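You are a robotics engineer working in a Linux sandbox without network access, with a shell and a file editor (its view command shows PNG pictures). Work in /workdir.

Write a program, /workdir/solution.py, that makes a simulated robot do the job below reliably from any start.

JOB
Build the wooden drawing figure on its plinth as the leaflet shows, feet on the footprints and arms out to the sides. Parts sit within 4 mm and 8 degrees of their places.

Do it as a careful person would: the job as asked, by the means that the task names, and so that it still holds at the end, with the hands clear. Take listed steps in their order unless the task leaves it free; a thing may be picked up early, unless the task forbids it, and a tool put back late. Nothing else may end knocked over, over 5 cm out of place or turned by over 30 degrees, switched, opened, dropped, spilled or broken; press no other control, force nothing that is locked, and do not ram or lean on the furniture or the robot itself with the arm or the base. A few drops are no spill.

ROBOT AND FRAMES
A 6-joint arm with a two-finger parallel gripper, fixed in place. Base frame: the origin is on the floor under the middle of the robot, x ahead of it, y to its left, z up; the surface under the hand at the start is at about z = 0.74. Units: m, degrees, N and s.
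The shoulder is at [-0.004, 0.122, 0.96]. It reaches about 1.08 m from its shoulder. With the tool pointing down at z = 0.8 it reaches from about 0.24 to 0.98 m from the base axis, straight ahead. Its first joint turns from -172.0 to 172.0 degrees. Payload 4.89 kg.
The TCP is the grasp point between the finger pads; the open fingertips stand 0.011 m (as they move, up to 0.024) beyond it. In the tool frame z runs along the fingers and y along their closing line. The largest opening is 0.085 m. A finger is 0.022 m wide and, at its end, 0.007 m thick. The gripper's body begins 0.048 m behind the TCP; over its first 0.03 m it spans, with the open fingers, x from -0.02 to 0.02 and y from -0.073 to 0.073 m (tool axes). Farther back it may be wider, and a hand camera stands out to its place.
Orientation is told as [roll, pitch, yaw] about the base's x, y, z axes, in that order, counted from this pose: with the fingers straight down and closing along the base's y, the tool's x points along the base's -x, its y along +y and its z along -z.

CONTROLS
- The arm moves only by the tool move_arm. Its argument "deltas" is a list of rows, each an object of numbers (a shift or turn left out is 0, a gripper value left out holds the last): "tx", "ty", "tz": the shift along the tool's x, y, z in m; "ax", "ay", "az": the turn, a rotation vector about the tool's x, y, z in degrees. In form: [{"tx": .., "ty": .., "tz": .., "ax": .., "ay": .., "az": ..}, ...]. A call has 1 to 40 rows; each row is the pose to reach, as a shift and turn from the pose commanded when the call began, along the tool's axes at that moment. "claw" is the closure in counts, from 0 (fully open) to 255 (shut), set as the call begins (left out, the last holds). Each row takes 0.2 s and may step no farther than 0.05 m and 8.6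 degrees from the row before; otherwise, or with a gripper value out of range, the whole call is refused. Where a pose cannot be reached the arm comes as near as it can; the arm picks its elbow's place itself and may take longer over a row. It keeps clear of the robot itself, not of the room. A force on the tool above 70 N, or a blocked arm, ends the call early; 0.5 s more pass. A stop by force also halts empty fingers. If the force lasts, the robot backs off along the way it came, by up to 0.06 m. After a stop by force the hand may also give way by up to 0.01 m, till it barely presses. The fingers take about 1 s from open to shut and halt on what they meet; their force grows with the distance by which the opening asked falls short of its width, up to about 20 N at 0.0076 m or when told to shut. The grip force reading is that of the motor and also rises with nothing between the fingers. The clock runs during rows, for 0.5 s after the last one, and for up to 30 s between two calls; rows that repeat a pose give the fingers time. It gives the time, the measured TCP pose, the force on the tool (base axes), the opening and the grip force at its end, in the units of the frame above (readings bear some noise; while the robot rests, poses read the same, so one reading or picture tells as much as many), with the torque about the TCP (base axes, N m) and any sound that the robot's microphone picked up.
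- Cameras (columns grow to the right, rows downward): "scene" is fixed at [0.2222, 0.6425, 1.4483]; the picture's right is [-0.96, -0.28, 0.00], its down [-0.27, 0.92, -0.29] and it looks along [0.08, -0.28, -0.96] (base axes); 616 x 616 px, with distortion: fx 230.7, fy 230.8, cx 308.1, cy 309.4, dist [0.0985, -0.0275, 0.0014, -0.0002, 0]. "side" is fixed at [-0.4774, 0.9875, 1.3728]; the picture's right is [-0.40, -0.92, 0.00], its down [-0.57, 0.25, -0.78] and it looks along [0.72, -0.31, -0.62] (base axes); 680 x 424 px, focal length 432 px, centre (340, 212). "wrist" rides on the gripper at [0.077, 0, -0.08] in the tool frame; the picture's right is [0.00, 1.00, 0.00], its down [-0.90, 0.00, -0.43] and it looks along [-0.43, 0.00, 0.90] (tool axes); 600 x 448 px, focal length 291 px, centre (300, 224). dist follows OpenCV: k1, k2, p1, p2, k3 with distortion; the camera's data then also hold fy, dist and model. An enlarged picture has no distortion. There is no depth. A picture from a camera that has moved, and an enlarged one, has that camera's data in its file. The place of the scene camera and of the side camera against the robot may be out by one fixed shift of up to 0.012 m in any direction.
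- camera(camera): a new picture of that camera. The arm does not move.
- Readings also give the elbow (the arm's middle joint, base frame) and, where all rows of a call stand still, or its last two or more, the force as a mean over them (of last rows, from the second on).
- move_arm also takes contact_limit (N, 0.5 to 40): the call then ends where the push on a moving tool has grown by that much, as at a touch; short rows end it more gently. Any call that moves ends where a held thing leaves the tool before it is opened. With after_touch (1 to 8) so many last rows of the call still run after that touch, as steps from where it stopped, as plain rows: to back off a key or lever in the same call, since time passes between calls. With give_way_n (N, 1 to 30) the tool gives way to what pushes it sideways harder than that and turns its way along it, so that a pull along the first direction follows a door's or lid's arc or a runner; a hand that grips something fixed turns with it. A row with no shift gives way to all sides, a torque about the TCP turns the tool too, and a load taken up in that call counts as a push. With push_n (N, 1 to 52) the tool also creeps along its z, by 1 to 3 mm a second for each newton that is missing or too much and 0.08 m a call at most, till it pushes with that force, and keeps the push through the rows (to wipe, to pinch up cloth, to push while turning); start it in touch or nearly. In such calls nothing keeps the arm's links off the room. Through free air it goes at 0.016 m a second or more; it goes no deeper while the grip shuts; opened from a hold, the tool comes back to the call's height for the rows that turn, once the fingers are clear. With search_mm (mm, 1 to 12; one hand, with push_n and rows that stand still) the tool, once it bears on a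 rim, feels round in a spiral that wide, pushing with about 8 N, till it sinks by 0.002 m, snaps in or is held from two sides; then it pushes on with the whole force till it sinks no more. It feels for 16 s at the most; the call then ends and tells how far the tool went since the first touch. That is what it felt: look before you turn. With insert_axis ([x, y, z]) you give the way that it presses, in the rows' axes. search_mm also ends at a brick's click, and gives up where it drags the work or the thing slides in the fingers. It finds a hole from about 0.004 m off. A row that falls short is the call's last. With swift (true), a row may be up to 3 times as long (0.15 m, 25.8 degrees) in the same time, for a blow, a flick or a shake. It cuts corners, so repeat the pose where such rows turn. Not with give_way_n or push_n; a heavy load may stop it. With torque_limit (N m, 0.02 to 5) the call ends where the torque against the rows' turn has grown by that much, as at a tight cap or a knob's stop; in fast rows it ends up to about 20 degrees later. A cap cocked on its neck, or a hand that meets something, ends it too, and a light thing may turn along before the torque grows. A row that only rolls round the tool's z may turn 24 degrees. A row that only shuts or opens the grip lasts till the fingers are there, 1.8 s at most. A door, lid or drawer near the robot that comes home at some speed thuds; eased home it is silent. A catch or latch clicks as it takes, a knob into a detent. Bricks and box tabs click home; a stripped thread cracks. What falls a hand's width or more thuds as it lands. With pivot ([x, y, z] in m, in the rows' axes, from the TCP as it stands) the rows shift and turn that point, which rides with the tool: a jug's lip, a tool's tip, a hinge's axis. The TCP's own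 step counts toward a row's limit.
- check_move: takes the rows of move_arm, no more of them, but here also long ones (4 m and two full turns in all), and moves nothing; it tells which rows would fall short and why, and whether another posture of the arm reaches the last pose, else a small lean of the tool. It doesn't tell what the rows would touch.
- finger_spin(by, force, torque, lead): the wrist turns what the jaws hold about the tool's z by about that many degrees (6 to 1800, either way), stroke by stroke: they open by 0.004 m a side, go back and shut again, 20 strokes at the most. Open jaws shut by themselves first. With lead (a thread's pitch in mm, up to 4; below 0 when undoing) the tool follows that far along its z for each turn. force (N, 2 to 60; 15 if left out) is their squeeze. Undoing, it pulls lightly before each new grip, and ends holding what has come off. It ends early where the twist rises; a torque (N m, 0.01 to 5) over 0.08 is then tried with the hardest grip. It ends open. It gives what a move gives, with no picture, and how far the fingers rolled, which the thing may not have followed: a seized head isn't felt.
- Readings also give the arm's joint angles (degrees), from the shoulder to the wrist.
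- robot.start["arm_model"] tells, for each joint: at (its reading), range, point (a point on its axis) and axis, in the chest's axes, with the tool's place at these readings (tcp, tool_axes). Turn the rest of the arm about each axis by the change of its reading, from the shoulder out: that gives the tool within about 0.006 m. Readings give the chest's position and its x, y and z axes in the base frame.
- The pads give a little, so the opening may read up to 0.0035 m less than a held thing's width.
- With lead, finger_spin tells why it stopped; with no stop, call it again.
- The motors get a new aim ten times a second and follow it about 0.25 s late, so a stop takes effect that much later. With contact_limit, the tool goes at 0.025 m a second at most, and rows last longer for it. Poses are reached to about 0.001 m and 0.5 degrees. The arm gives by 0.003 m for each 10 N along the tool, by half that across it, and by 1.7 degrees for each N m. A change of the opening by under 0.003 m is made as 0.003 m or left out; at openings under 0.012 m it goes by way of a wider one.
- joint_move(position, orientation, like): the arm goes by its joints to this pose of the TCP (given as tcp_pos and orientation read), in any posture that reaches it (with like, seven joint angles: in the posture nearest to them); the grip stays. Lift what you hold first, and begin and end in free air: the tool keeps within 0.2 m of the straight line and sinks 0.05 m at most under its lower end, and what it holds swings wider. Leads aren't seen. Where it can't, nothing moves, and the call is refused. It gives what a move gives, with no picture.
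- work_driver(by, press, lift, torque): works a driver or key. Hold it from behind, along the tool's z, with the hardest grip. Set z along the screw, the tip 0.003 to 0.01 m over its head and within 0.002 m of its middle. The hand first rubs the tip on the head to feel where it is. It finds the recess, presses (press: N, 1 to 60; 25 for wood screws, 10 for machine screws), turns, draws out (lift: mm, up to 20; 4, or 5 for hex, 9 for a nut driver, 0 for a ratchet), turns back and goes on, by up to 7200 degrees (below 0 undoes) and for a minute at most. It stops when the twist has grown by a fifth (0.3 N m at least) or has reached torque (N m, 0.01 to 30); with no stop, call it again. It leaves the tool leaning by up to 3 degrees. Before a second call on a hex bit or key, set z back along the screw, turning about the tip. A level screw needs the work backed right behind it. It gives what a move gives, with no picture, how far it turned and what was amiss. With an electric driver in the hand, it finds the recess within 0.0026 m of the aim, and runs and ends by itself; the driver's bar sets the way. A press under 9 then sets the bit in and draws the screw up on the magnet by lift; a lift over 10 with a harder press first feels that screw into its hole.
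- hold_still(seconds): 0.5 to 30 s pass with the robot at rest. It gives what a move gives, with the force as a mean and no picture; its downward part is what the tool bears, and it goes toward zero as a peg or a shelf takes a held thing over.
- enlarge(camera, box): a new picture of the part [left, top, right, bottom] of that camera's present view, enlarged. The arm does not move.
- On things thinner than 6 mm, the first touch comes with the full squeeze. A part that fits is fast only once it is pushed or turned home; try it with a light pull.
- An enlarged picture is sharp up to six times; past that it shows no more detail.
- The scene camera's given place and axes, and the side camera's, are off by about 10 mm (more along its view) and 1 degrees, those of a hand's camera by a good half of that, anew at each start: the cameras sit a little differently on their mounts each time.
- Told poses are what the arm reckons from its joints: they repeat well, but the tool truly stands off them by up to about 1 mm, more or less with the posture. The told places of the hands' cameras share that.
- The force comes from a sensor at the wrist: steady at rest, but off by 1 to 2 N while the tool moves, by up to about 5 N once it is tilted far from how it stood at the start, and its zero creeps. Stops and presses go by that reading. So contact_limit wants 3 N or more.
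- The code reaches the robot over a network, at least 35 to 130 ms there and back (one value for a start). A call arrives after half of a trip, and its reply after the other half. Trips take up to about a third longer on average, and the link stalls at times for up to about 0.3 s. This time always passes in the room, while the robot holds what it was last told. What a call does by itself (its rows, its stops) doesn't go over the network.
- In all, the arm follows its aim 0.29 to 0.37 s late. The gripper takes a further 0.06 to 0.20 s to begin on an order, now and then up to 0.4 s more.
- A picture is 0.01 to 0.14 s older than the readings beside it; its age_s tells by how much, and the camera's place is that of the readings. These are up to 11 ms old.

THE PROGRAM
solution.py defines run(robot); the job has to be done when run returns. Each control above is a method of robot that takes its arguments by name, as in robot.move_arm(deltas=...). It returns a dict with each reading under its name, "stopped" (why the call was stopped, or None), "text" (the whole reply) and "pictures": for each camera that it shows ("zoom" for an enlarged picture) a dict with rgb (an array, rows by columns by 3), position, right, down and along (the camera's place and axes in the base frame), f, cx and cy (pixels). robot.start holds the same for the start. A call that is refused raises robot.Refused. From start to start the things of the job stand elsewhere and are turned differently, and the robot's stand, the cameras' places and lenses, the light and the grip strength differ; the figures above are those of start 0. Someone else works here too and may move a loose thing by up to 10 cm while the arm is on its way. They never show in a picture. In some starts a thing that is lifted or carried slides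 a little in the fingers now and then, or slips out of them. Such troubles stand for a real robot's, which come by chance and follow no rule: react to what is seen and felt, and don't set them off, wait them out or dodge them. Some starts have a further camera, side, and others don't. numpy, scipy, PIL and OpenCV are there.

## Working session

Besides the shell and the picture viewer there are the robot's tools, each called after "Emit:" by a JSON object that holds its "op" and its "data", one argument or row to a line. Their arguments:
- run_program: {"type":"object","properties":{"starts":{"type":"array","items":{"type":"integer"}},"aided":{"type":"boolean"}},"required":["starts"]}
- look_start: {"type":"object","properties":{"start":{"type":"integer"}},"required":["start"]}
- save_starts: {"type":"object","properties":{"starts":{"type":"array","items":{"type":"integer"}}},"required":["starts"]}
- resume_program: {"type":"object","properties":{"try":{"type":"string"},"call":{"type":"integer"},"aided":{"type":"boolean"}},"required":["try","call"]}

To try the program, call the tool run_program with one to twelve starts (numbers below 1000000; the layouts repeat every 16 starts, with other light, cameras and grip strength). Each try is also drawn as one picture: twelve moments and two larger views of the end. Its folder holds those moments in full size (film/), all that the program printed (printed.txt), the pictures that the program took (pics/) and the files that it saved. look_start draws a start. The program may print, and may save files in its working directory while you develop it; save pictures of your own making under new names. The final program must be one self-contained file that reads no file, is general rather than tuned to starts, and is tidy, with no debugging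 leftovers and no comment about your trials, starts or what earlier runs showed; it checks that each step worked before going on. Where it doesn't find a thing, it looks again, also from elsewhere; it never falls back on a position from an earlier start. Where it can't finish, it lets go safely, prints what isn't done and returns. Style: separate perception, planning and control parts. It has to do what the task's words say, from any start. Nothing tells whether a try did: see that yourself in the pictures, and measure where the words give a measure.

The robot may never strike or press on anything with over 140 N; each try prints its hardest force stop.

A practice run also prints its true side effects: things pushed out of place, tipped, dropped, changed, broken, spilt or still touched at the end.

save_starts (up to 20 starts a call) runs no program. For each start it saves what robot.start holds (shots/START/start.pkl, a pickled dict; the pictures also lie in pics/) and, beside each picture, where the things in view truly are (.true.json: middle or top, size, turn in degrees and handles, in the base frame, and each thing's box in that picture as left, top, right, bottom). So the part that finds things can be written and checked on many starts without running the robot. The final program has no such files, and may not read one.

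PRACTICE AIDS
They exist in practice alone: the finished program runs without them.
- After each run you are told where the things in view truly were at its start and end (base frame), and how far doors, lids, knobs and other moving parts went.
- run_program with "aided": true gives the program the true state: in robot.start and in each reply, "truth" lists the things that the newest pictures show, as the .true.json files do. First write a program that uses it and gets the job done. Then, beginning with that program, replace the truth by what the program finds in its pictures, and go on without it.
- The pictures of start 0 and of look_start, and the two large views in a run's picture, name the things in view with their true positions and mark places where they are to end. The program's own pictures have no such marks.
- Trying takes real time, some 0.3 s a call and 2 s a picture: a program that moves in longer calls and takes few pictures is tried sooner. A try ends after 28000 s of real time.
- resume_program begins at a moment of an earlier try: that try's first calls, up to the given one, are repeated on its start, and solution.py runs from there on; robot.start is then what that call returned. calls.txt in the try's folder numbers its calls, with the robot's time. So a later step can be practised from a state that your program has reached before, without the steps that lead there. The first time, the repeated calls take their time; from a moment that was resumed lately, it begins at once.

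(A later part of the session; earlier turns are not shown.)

Emit:
{"op": "run_program", "data": {
  "starts": [211,212,213,220,222],
  "aided": false
}}

```text
start 211: the program ran to its end; ended at 1365 s after 650 calls; force stops 0; side effects: none; picture: runs/047_start211/film.png
truly, at the start (base frame, m): wooden foot middle [0.121, 0.868, 0.757], turned 88.0 degrees; wooden foot middle [-0.073, 0.751, 0.757], turned 177.0 degrees; wooden shin middle [0.18, 0.785, 0.775], turned 0.0 degrees; wooden shin middle [0.193, 0.832, 0.775], turned 141.0 degrees; wooden thigh middle [0.228, 0.402, 0.779], turned -126.0 degrees; wooden thigh middle [0.205, 0.438, 0.779], turned -64.0 degrees; wooden pelvis middle [0.017, 0.613, 0.767], turned -36.0 degrees; wooden chest middle [-0.08, 0.924, 0.779], turned 148.0 degrees; wooden head middle [0.391, 0.443, 0.76], turned 88.0 degrees; wooden upper arm middle [0.21, 0.502, 0.753], turned -136.0 degrees; wooden upper arm middle [0.123, 0.532, 0.753], turned -56.0 degrees; wooden forearm middle [0.294, 0.568, 0.787], turned -53.0 degrees; wooden forearm middle [0.373, 0.561, 0.787], turned -53.0 degrees
truly, at the end (base frame, m): wooden foot middle [0.14, 0.698, 0.777], turned -44.0 degrees; wooden foot middle [0.119, 0.72, 0.777], turned -45.0 degrees; wooden shin middle [0.146, 0.705, 0.818], turned -75.0 degrees; wooden shin middle [0.126, 0.727, 0.818], turned 173.0 degrees; wooden thigh middle [0.126, 0.727, 0.882], turned 38.0 degrees; wooden thigh middle [0.147, 0.705, 0.882], turned 118.0 degrees; wooden pelvis middle [0.136, 0.716, 0.938], turned 134.0 degrees; wooden chest middle [0.136, 0.716, 0.993], turned -46.0 degrees; wooden head middle [0.136, 0.716, 1.042], turned 58.0 degrees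; wooden upper arm middle [0.18, 0.672, 1.002], turned -45.0 degrees; wooden upper arm middle [0.093, 0.76, 1.002], turned 135.0 degrees; wooden forearm middle [0.072, 0.781, 1.036], turned 134.0 degrees; wooden forearm middle [0.201, 0.651, 1.036], turned -45.0 degrees
The left foot has slid in the fingers.
Trouble: the chest slipped out of the fingers.
Trouble: the forearm slipped out of the fingers.
The figure is built.

start 212: the program ran to its end; ended at 784 s after 423 calls; force stops 0; side effects: none; picture: runs/047_start212/film.png
truly, at the start (base frame, m): wooden foot middle [0.14, 0.651, 0.757], turned 31.0 degrees; wooden foot middle [0.088, 0.613, 0.757], turned 173.0 degrees; wooden shin middle [0.219, 0.468, 0.775], turned -97.0 degrees; wooden shin middle [0.507, 0.37, 0.775], turned 55.0 degrees; wooden thigh middle [0.171, 0.54, 0.779], turned 177.0 degrees; wooden thigh middle [0.57, 0.412, 0.779], turned 115.0 degrees; wooden pelvis middle [-0.007, 0.727, 0.767], turned -125.0 degrees; wooden chest middle [0.156, 0.832, 0.779], turned -115.0 degrees; wooden head middle [0.421, 0.351, 0.76], turned -99.0 degrees; wooden upper arm middle [0.292, 0.798, 0.753], turned 12.0 degrees; wooden upper arm middle [0.333, 0.452, 0.753], turned -133.0 degrees; wooden forearm middle [0.452, 0.492, 0.787], turned -41.0 degrees; wooden forearm middle [0.531, 0.504, 0.787], turned -41.0 degrees; peg board middle [0.451, 0.532, 0.751], turned -41.0 degrees
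truly, at the end (base frame, m): wooden foot middle [0.26, 0.649, 0.777], turned -45.0 degrees; wooden foot middle [0.281, 0.628, 0.777], turned -45.0 degrees; wooden shin middle [0.267, 0.656, 0.818], turned 127.0 degrees; wooden shin middle [0.288, 0.635, 0.818], turned -155.0 degrees; wooden thigh middle [0.266, 0.656, 0.882], turned 147.0 degrees; wooden thigh middle [0.289, 0.635, 0.882], turned 128.0 degrees; wooden pelvis middle [0.278, 0.645, 0.938], turned 135.0 degrees; wooden chest middle [0.278, 0.645, 0.993], turned 134.0 degrees; wooden head middle [0.278, 0.645, 1.042], turned 171.0 degrees; wooden upper arm middle [0.321, 0.602, 1.002], turned -44.0 degrees; wooden upper arm middle [0.235, 0.69, 1.002], turned 133.0 degrees; wooden forearm middle [0.343, 0.58, 1.036], turned 136.0 degrees; wooden forearm middle [0.214, 0.712, 1.036], turned -45.0 degrees; figure plinth middle [0.272, 0.64, 0.755], turned -45.0 degrees
The figure is built.

start 213: the program ran to its end; ended at 1509 s after 744 calls; force stops 0; side effects: none; picture: runs/047_start213/film.png
truly, at the start (base frame, m): wooden foot middle [0.328, 0.806, 0.757], turned 57.0 degrees; wooden foot middle [0.195, 0.568, 0.757], turned 75.0 degrees; wooden shin middle [0.462, 0.74, 0.775], turned 66.0 degrees; wooden shin middle [0.607, 0.556, 0.775], turned -137.0 degrees; wooden thigh middle [0.307, 0.522, 0.779], turned 118.0 degrees; wooden thigh middle [0.492, 0.414, 0.779], turned -73.0 degrees; wooden pelvis middle [0.396, 0.755, 0.767], turned -149.0 degrees; wooden chest middle [0.193, 0.931, 0.779], turned -5.0 degrees; wooden head middle [0.113, 0.839, 0.76], turned 20.0 degrees; wooden upper arm middle [0.088, 0.662, 0.753], turned -168.0 degrees; wooden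 upper arm middle [0.324, 0.423, 0.753], turned -140.0 degrees; wooden forearm middle [0.452, 0.551, 0.787], turned -42.0 degrees; wooden forearm middle [0.531, 0.56, 0.787], turned -42.0 degrees; peg board middle [0.452, 0.591, 0.751], turned -42.0 degrees; figure plinth middle [0.272, 0.71, 0.755], turned -45.0 degrees
truly, at the end (base frame, m): wooden foot middle [0.281, 0.698, 0.777], turned -45.0 degrees; wooden foot middle [0.26, 0.72, 0.777], turned -45.0 degrees; wooden shin middle [0.267, 0.727, 0.818], turned -176.0 degrees; wooden shin middle [0.289, 0.705, 0.818], turned -66.0 degrees; wooden thigh middle [0.289, 0.705, 0.882], turned 58.0 degrees; wooden thigh middle [0.268, 0.727, 0.882], turned 137.0 degrees; wooden pelvis middle [0.279, 0.716, 0.938], turned 135.0 degrees; wooden chest middle [0.279, 0.716, 0.993], turned -46.0 degrees; wooden head middle [0.279, 0.716, 1.042], turned 111.0 degrees; wooden upper arm middle [0.236, 0.76, 1.002], turned 134.0 degrees; wooden upper arm middle [0.322, 0.672, 1.002], turned -44.0 degrees; wooden forearm middle [0.344, 0.651, 1.036], turned 136.0 degrees; wooden forearm middle [0.215, 0.782, 1.036], turned -45.0 degrees
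Trouble: something has come to lie beside the pelvis.
Trouble: the pelvis slipped out of the fingers.
Trouble: the pelvis slipped out of the fingers.
Trouble: the pelvis slipped out of the fingers.
The right upper arm has slid in the fingers.
The figure is built.

start 220: the program ran to its end; ended at 733 s after 407 calls; force stops 0; side effects: none; picture: runs/047_start220/film.png
truly, at the start (base frame, m): wooden foot middle [0.31, 0.936, 0.757], turned 74.0 degrees; wooden foot middle [0.235, 0.971, 0.757], turned 81.0 degrees; wooden shin middle [0.221, 0.679, 0.775], turned 99.0 degrees; wooden shin middle [0.306, 0.75, 0.787], turned 177.0 degrees; wooden thigh middle [0.442, 0.81, 0.779], turned 16.0 degrees; wooden thigh middle [0.526, 0.623, 0.779], turned 137.0 degrees; wooden pelvis middle [-0.002, 0.8, 0.767], turned 64.0 degrees; wooden chest middle [0.021, 0.983, 0.779], turned 112.0 degrees; wooden head middle [0.083, 0.767, 0.76], turned 130.0 degrees; wooden upper arm middle [0.087, 0.848, 0.753], turned 112.0 degrees; wooden upper arm middle [0.298, 0.554, 0.753], turned 35.0 degrees; wooden forearm middle [0.388, 0.644, 0.787], turned -38.0 degrees; wooden forearm middle [0.467, 0.658, 0.787], turned -38.0 degrees
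truly, at the end (base frame, m): wooden foot middle [0.225, 0.825, 0.777], turned -45.0 degrees; wooden foot middle [0.246, 0.804, 0.777], turned -45.0 degrees; wooden shin middle [0.253, 0.811, 0.818], turned 174.0 degrees; wooden shin middle [0.232, 0.833, 0.818], turned -152.0 degrees; wooden thigh middle [0.253, 0.811, 0.882], turned 61.0 degrees; wooden thigh middle [0.232, 0.832, 0.882], turned 167.0 degrees; wooden pelvis middle [0.243, 0.822, 0.938], turned 135.0 degrees; wooden chest middle [0.243, 0.822, 0.993], turned 135.0 degrees; wooden head middle [0.243, 0.822, 1.042], turned 177.0 degrees; wooden upper arm middle [0.199, 0.866, 1.002], turned 134.0 degrees; wooden upper arm middle [0.287, 0.779, 1.002], turned -45.0 degrees; wooden forearm middle [0.308, 0.757, 1.036], turned -44.0 degrees; wooden forearm middle [0.178, 0.887, 1.036], turned -45.0 degrees
The figure is built.

start 222: the program ran to its end; ended at 1822 s after 822 calls; force stops 0; side effects: none; picture: runs/047_start222/film.png
truly, at the start (base frame, m): wooden foot middle [0.179, 0.417, 0.757], turned -6.0 degrees; wooden foot middle [0.285, 0.71, 0.757], turned 3.0 degrees; wooden shin middle [0.519, 0.428, 0.775], turned 159.0 degrees; wooden shin middle [0.327, 0.329, 0.775], turned 139.0 degrees; wooden thigh middle [0.191, 0.783, 0.779], turned -174.0 degrees; wooden thigh middle [0.502, 0.551, 0.779], turned -113.0 degrees; wooden pelvis middle [0.053, 0.726, 0.767], turned 55.0 degrees; wooden chest middle [-0.072, 0.764, 0.779], turned -145.0 degrees; wooden head middle [0.154, 0.856, 0.76], turned -143.0 degrees; wooden upper arm middle [0.062, 0.589, 0.753], turned -105.0 degrees; wooden upper arm middle [0.336, 0.645, 0.753], turned 140.0 degrees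; wooden forearm middle [0.354, 0.45, 0.787], turned -43.0 degrees; wooden forearm middle [0.434, 0.457, 0.787], turned -43.0 degrees; figure plinth middle [0.201, 0.64, 0.755], turned -45.0 degrees; peg board middle [0.356, 0.489, 0.751], turned -43.0 degrees
truly, at the end (base frame, m): wooden foot middle [0.189, 0.649, 0.777], turned -45.0 degrees; wooden foot middle [0.21, 0.628, 0.777], turned -44.0 degrees; wooden shin middle [0.218, 0.635, 0.818], turned 26.0 degrees; wooden shin middle [0.197, 0.656, 0.818], turned -86.0 degrees; wooden thigh middle [0.218, 0.635, 0.882], turned 112.0 degrees; wooden thigh middle [0.196, 0.655, 0.882], turned -158.0 degrees; wooden pelvis middle [0.208, 0.645, 0.938], turned 137.0 degrees; wooden chest middle [0.208, 0.645, 0.993], turned 135.0 degrees; wooden head middle [0.208, 0.645, 1.042], turned 3.0 degrees; wooden upper arm middle [0.164, 0.688, 1.002], turned 137.0 degrees; wooden upper arm middle [0.251, 0.601, 1.002], turned -46.0 degrees; wooden forearm middle [0.142, 0.709, 1.036], turned 135.0 degrees; wooden forearm middle [0.273, 0.58, 1.036], turned -45.0 degrees; figure plinth middle [0.201, 0.64, 0.755], turned -45.0 degrees; peg board middle [0.356, 0.489, 0.751], turned -43.0 degrees
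The left foot has slid in the fingers.
Trouble: the forearm slipped out of the fingers.
The figure is built.
```

```bash
cd /workdir; ls runs/047_start222 | head; ls runs/047_start222/pics | wc -l; grep -n -i -E "droop|sag|play" solution.py
```

```text
calls.txt
film
film.png
pics
printed.txt
solution.py
702
304:    def play(self):
801:        level, size, play, shift = 0.015, 61, 18, 10
802:        grid = level_grid(seed, (size + play) * self.CELL, self.CELL, self.table + level)
807:            eye = view.pose[:3, 3] - grid[size + play, size + play]
815:                area = covered(evidence, [points / self.CELL for points in flat], play)
817:                    parallax = np.clip(eye[:2] / eye[2] * floor / self.CELL, shift - play, play - shift)
818:                    x, y = np.round(play - shift - parallax).astype(int)
849:def covered(evidence, outlines, play):
850:    """The sum of the evidence under convex outlines, drawn round its middle, for each shift up to the play."""
852:    corners = np.clip(np.concatenate(outlines), play - middle + 1, middle - play - 1)
858:    (left, top), (right, bottom) = middle + low - play, middle + high + play
1072:        bodies[step] = Body(step.thing, np.r_[np.array(shift) * MM, step.play, step.play, spin], parent=parent)
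```

View /workdir/runs/047_start222/film.png

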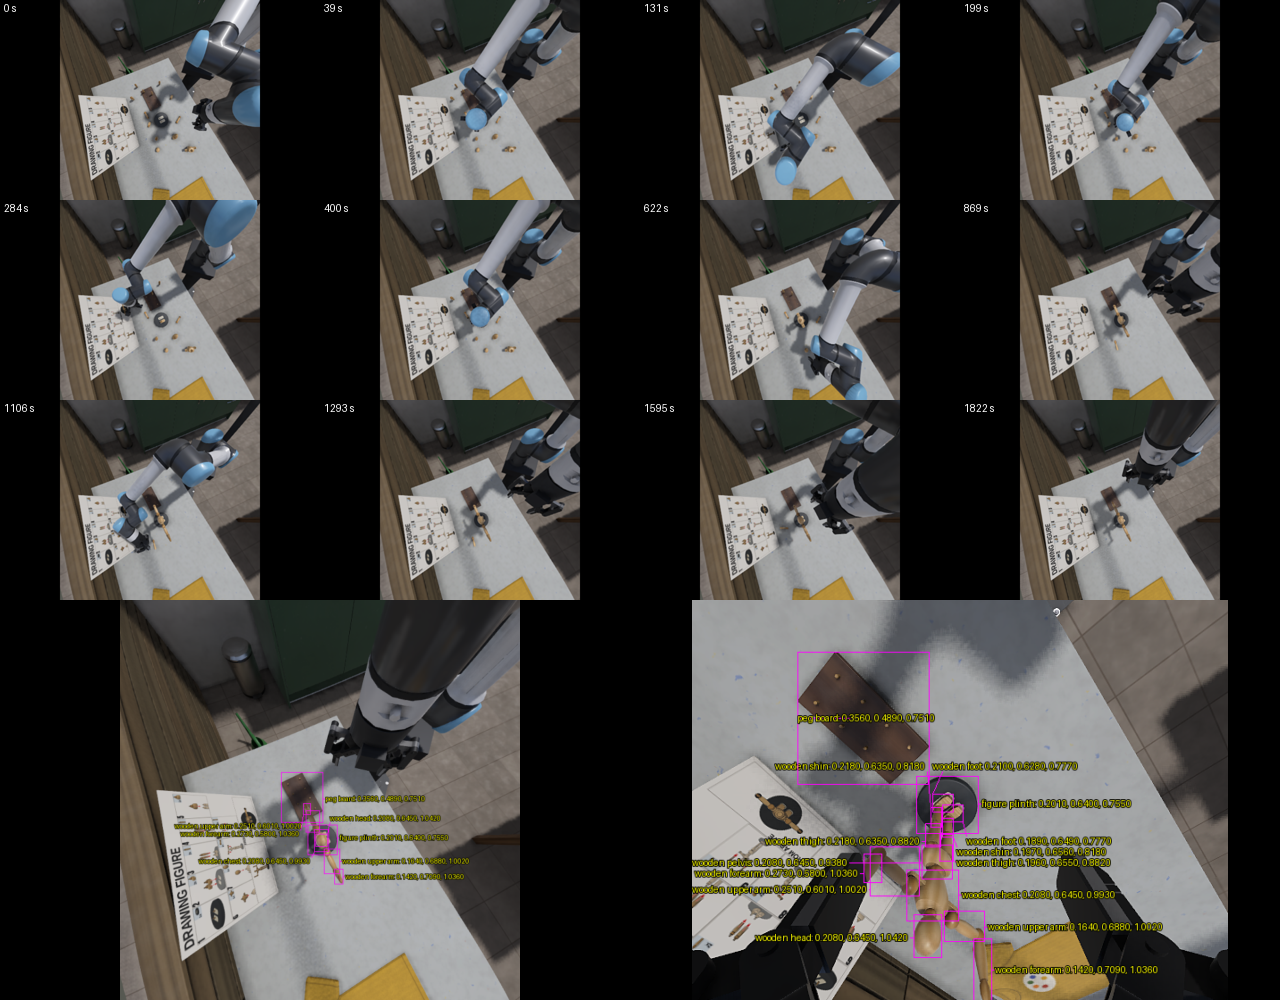

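View /workdir/runs/047_start213/film.png

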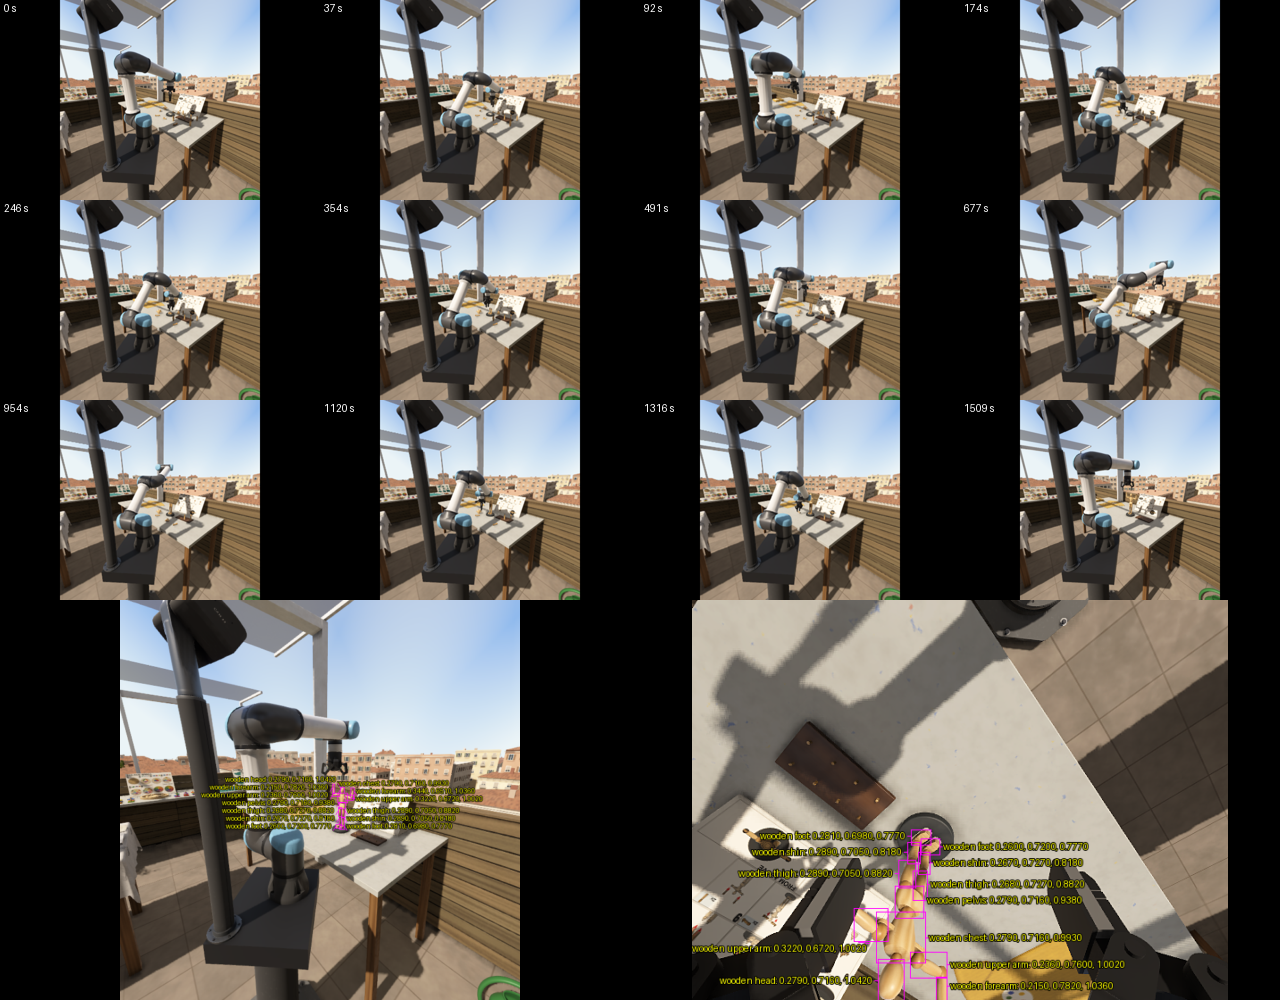

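```bash
cd /workdir && head -3 runs/047_start222/calls.txt | cut -c1-300; awk 'NR>=455' runs/047_start222/calls.txt | cut -c1-110 | awk '{print}' | head -400 | awk 'NR%1==0' | cut -c1-90 | sed -n '1,380p' | awk '{printf "%s | ", $0; if (NR%3==0) printf "\n"}' | cut -c1-260 | head -130
```

```text
1 2.2 s move_arm
2 3.6 s move_arm
3 7.4 s move_arm
455 894.2 s move_arm | 456 896.6 s move_arm | 457 896.7 s enlarge | 
458 898.5 s move_arm | 459 898.7 s enlarge | 460 903.3 s move_arm | 
461 903.4 s enlarge | 462 906.7 s move_arm | 463 908.5 s move_arm | 
464 910.6 s move_arm | 465 918.6 s move_arm | 466 926.4 s move_arm | 
467 926.5 s enlarge | 468 928.5 s move_arm | 469 928.6 s enlarge | 
470 930.7 s move_arm | 471 930.8 s enlarge | 472 934.8 s move_arm | 
473 936.6 s move_arm | 474 938.8 s move_arm | 475 940.7 s move_arm | 
476 940.8 s enlarge | 477 942.6 s move_arm | 478 942.7 s enlarge | 
479 980.7 s move_arm | 480 983.5 s move_arm | 481 984.9 s move_arm | 
482 988.1 s move_arm | 483 993.3 s move_arm | 484 995.5 s move_arm | 
485 1000.9 s move_arm | 486 1003.5 s move_arm | 487 1006.5 s move_arm | 
488 1006.6 s enlarge | 489 1009.1 s move_arm | 490 1009.2 s enlarge | 
491 1011.9 s move_arm | 492 1012.0 s enlarge | 493 1014.6 s move_arm | 
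494 1014.7 s enlarge | 495 1021.1 s move_arm | 496 1021.2 s enlarge | 
497 1023.9 s move_arm | 498 1024.0 s enlarge | 499 1026.6 s move_arm | 
500 1026.7 s enlarge | 501 1032.8 s move_arm | 502 1034.5 s move_arm | 
503 1034.6 s enlarge | 504 1037.5 s move_arm | 505 1037.6 s enlarge | 
506 1040.2 s move_arm | 507 1040.3 s enlarge | 508 1043.0 s move_arm | 
509 1043.1 s enlarge | 510 1045.9 s move_arm | 511 1046.0 s enlarge | 
512 1048.9 s move_arm | 513 1049.0 s enlarge | 514 1051.8 s move_arm | 
515 1051.9 s enlarge | 516 1055.2 s move_arm | 517 1055.2 s enlarge | 
518 1059.5 s move_arm | 519 1059.7 s enlarge | 520 1064.1 s move_arm | 
521 1064.2 s enlarge | 522 1068.5 s move_arm | 523 1068.6 s enlarge | 
524 1070.5 s move_arm | 525 1070.6 s enlarge | 526 1106.0 s move_arm | 
527 1107.4 s move_arm | 528 1110.6 s move_arm | 529 1116.0 s move_arm | 
530 1118.2 s move_arm | 531 1123.6 s move_arm | 532 1126.2 s move_arm | 
533 1129.5 s move_arm | 534 1129.6 s enlarge | 535 1132.1 s move_arm | 
536 1132.2 s enlarge | 537 1134.9 s move_arm | 538 1135.0 s enlarge | 
539 1137.6 s move_arm | 540 1137.7 s enlarge | 541 1144.1 s move_arm | 
542 1144.2 s enlarge | 543 1146.9 s move_arm | 544 1147.0 s enlarge | 
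545 1149.6 s move_arm | 546 1149.7 s enlarge | 547 1155.8 s move_arm | 
548 1157.6 s move_arm | 549 1157.7 s enlarge | 550 1160.5 s move_arm | 
551 1160.6 s enlarge | 552 1163.3 s move_arm | 553 1163.4 s enlarge | 
554 1166.0 s move_arm | 555 1166.1 s enlarge | 556 1169.0 s move_arm | 
557 1169.1 s enlarge | 558 1171.9 s move_arm | 559 1172.1 s enlarge | 
560 1174.9 s move_arm | 561 1175.0 s enlarge | 562 1178.2 s move_arm | 
563 1178.3 s enlarge | 564 1182.6 s move_arm | 565 1182.7 s enlarge | 
566 1187.0 s move_arm | 567 1187.1 s enlarge | 568 1191.4 s move_arm | 
569 1191.5 s enlarge | 570 1193.3 s move_arm | 571 1193.5 s enlarge | 
572 1226.2 s move_arm | 573 1228.8 s move_arm | 574 1230.2 s move_arm | 
575 1233.4 s move_arm | 576 1238.8 s move_arm | 577 1241.2 s move_arm | 
578 1249.4 s move_arm | 579 1251.6 s move_arm | 580 1254.2 s move_arm | 
581 1257.0 s move_arm | 582 1257.2 s enlarge | 583 1259.7 s move_arm | 
584 1259.8 s enlarge | 585 1262.4 s move_arm | 586 1262.5 s enlarge | 
587 1265.1 s move_arm | 588 1265.2 s enlarge | 589 1271.6 s move_arm | 
590 1271.7 s enlarge | 591 1274.3 s move_arm | 592 1274.4 s enlarge | 
593 1277.1 s move_arm | 594 1277.2 s enlarge | 595 1283.2 s move_arm | 
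596 1285.0 s move_arm | 597 1285.1 s enlarge | 598 1288.0 s move_arm | 
599 1288.0 s enlarge | 600 1290.7 s move_arm | 601 1290.8 s enlarge | 
602 1293.5 s move_arm | 603 1293.5 s enlarge | 604 1296.4 s move_arm | 
605 1296.5 s enlarge | 606 1299.3 s move_arm | 607 1299.5 s enlarge | 
608 1302.3 s move_arm | 609 1302.4 s enlarge | 610 1305.6 s move_arm | 
611 1305.7 s enlarge | 612 1310.0 s move_arm | 613 1310.1 s enlarge | 
614 1314.2 s move_arm | 615 1314.2 s enlarge | 616 1320.4 s move_arm | 
617 1322.6 s move_arm | 618 1322.7 s enlarge | 619 1325.3 s move_arm | 
620 1325.4 s enlarge | 621 1353.6 s move_arm | 622 1355.0 s move_arm | 
623 1358.2 s move_arm | 624 1363.6 s move_arm | 625 1365.8 s move_arm | 
626 1369.9 s move_arm | 627 1372.3 s move_arm | 628 1375.6 s move_arm | 
629 1375.7 s enlarge | 630 1378.2 s move_arm | 631 1378.3 s enlarge | 
632 1380.9 s move_arm | 633 1381.0 s enlarge | 634 1383.7 s move_arm | 
635 1383.8 s enlarge | 636 1390.1 s move_arm | 637 1390.2 s enlarge | 
638 1392.9 s move_arm | 639 1393.0 s enlarge | 640 1395.8 s move_arm | 
641 1395.9 s enlarge | 642 1402.0 s move_arm | 643 1403.8 s move_arm | 
644 1403.9 s enlarge | 645 1406.7 s move_arm | 646 1406.8 s enlarge | 
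647 1409.4 s move_arm | 648 1409.5 s enlarge | 649 1412.2 s move_arm | 
650 1412.2 s enlarge | 651 1415.1 s move_arm | 652 1415.2 s enlarge | 
653 1418.0 s move_arm | 654 1418.1 s enlarge | 655 1421.2 s move_arm | 
656 1421.3 s enlarge | 657 1424.5 s move_arm | 658 1424.6 s enlarge | 
659 1428.9 s move_arm | 660 1429.0 s enlarge | 661 1433.5 s move_arm | 
662 1433.6 s enlarge | 663 1437.9 s move_arm | 664 1438.0 s enlarge | 
665 1439.8 s move_arm | 666 1439.9 s enlarge | 667 1459.7 s move_arm | 
668 1461.1 s move_arm | 669 1464.3 s move_arm | 670 1469.5 s move_arm | 
671 1471.9 s move_arm | 672 1475.3 s move_arm | 673 1477.9 s move_arm | 
674 1481.4 s move_arm | 675 1481.5 s enlarge | 676 1484.0 s move_arm | 
677 1484.1 s enlarge | 678 1486.8 s move_arm | 679 1486.9 s enlarge | 
680 1489.5 s move_arm | 681 1489.6 s enlarge | 682 1496.2 s move_arm | 
683 1496.3 s enlarge | 684 1498.9 s move_arm | 685 1499.0 s enlarge | 
686 1501.7 s move_arm | 687 1501.8 s enlarge | 688 1508.0 s move_arm | 
689 1509.8 s move_arm | 690 1509.9 s enlarge | 691 1512.7 s move_arm | 
692 1512.8 s enlarge | 693 1515.5 s move_arm | 694 1515.6 s enlarge | 
695 1518.2 s move_arm | 696 1518.3 s enlarge | 697 1521.2 s move_arm | 
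698 1521.3 s enlarge | 699 1524.1 s move_arm | 700 1524.2 s enlarge | 
701 1527.1 s move_arm | 702 1527.2 s enlarge | 703 1530.4 s move_arm | 
704 1530.5 s enlarge | 705 1533.4 s move_arm | 706 1533.5 s enlarge | 
707 1539.0 s move_arm | 708 1539.1 s enlarge | 709 1545.2 s move_arm | 
710 1547.4 s move_arm | 711 1547.5 s enlarge | 712 1550.1 s move_arm | 
713 1550.2 s enlarge | 714 1565.8 s move_arm | 715 1567.2 s move_arm | 
716 1570.3 s move_arm | 717 1578.3 s move_arm | 718 1580.5 s move_arm | 
719 1583.8 s move_arm | 720 1586.4 s move_arm | 721 1589.9 s move_arm | 
722 1590.0 s enlarge | 723 1592.5 s move_arm | 724 1592.6 s enlarge | 
725 1595.2 s move_arm | 726 1595.3 s enlarge | 727 1597.9 s move_arm | 
728 1598.0 s enlarge | 729 1604.4 s move_arm | 730 1604.5 s enlarge | 
731 1607.1 s move_arm | 732 1607.2 s enlarge | 733 1609.9 s move_arm | 
734 1610.0 s enlarge | 735 1616.0 s move_arm | 736 1617.8 s move_arm | 
737 1617.8 s enlarge | 738 1620.7 s move_arm | 739 1620.8 s enlarge | 
740 1623.7 s move_arm | 741 1623.7 s enlarge | 742 1626.4 s move_arm | 
743 1626.5 s enlarge | 744 1629.3 s move_arm | 745 1629.4 s enlarge | 
746 1632.3 s move_arm | 747 1632.5 s enlarge | 748 1635.3 s move_arm | 
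749 1635.5 s enlarge | 750 1638.7 s move_arm | 751 1638.8 s enlarge | 
752 1641.6 s move_arm | 753 1641.7 s enlarge | 754 1647.2 s move_arm | 
755 1647.4 s enlarge | 756 1651.8 s move_arm | 757 1651.9 s enlarge | 
758 1653.7 s move_arm | 759 1653.8 s enlarge | 760 1668.1 s move_arm | 
761 1668.2 s enlarge | 762 1670.8 s move_arm | 763 1670.9 s enlarge | 
764 1683.8 s move_arm | 765 1683.9 s enlarge | 766 1687.2 s move_arm | 
767 1689.0 s move_arm | 768 1691.2 s move_arm | 769 1694.1 s move_arm | 
770 1694.2 s enlarge | 771 1696.9 s move_arm | 772 1700.4 s move_arm | 
773 1702.0 s move_arm | 774 1704.6 s move_arm | 775 1714.0 s move_arm | 
776 1714.1 s enlarge | 777 1715.9 s move_arm | 778 1716.0 s enlarge | 
779 1723.1 s move_arm | 780 1723.2 s enlarge | 781 1723.3 s enlarge | 
782 1726.6 s move_arm | 783 1728.4 s move_arm | 784 1730.8 s move_arm | 
785 1739.8 s move_arm | 786 1745.4 s move_arm | 787 1745.5 s enlarge | 
788 1748.2 s move_arm | 789 1751.2 s move_arm | 790 1753.0 s move_arm | 
791 1755.6 s move_arm | 792 1765.4 s move_arm | 793 1765.6 s enlarge | 
794 1767.5 s move_arm | 795 1767.6 s enlarge | 796 1773.6 s move_arm | 
797 1773.7 s enlarge | 798 1773.8 s enlarge | 799 1777.1 s move_arm | 
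800 1778.9 s move_arm | 801 1781.1 s move_arm | 802 1789.5 s move_arm | 
803 1789.6 s enlarge | 804 1791.6 s move_arm | 805 1791.7 s enlarge | 
806 1793.9 s move_arm | 807 1794.0 s enlarge | 808 1797.9 s move_arm | 
809 1799.5 s move_arm | 810 1801.8 s move_arm | 811 1803.6 s move_arm | 
812 1803.7 s enlarge | 813 1805.5 s move_arm | 814 1805.6 s enlarge | 
815 1811.5 s move_arm | 816 1811.7 s enlarge | 817 1814.3 s move_arm | 
818 1814.4 s enlarge | 819 1817.0 s move_arm | 820 1817.1 s enlarge | 
821 1820.0 s move_arm | 822 1822.1 s move_arm | 
```

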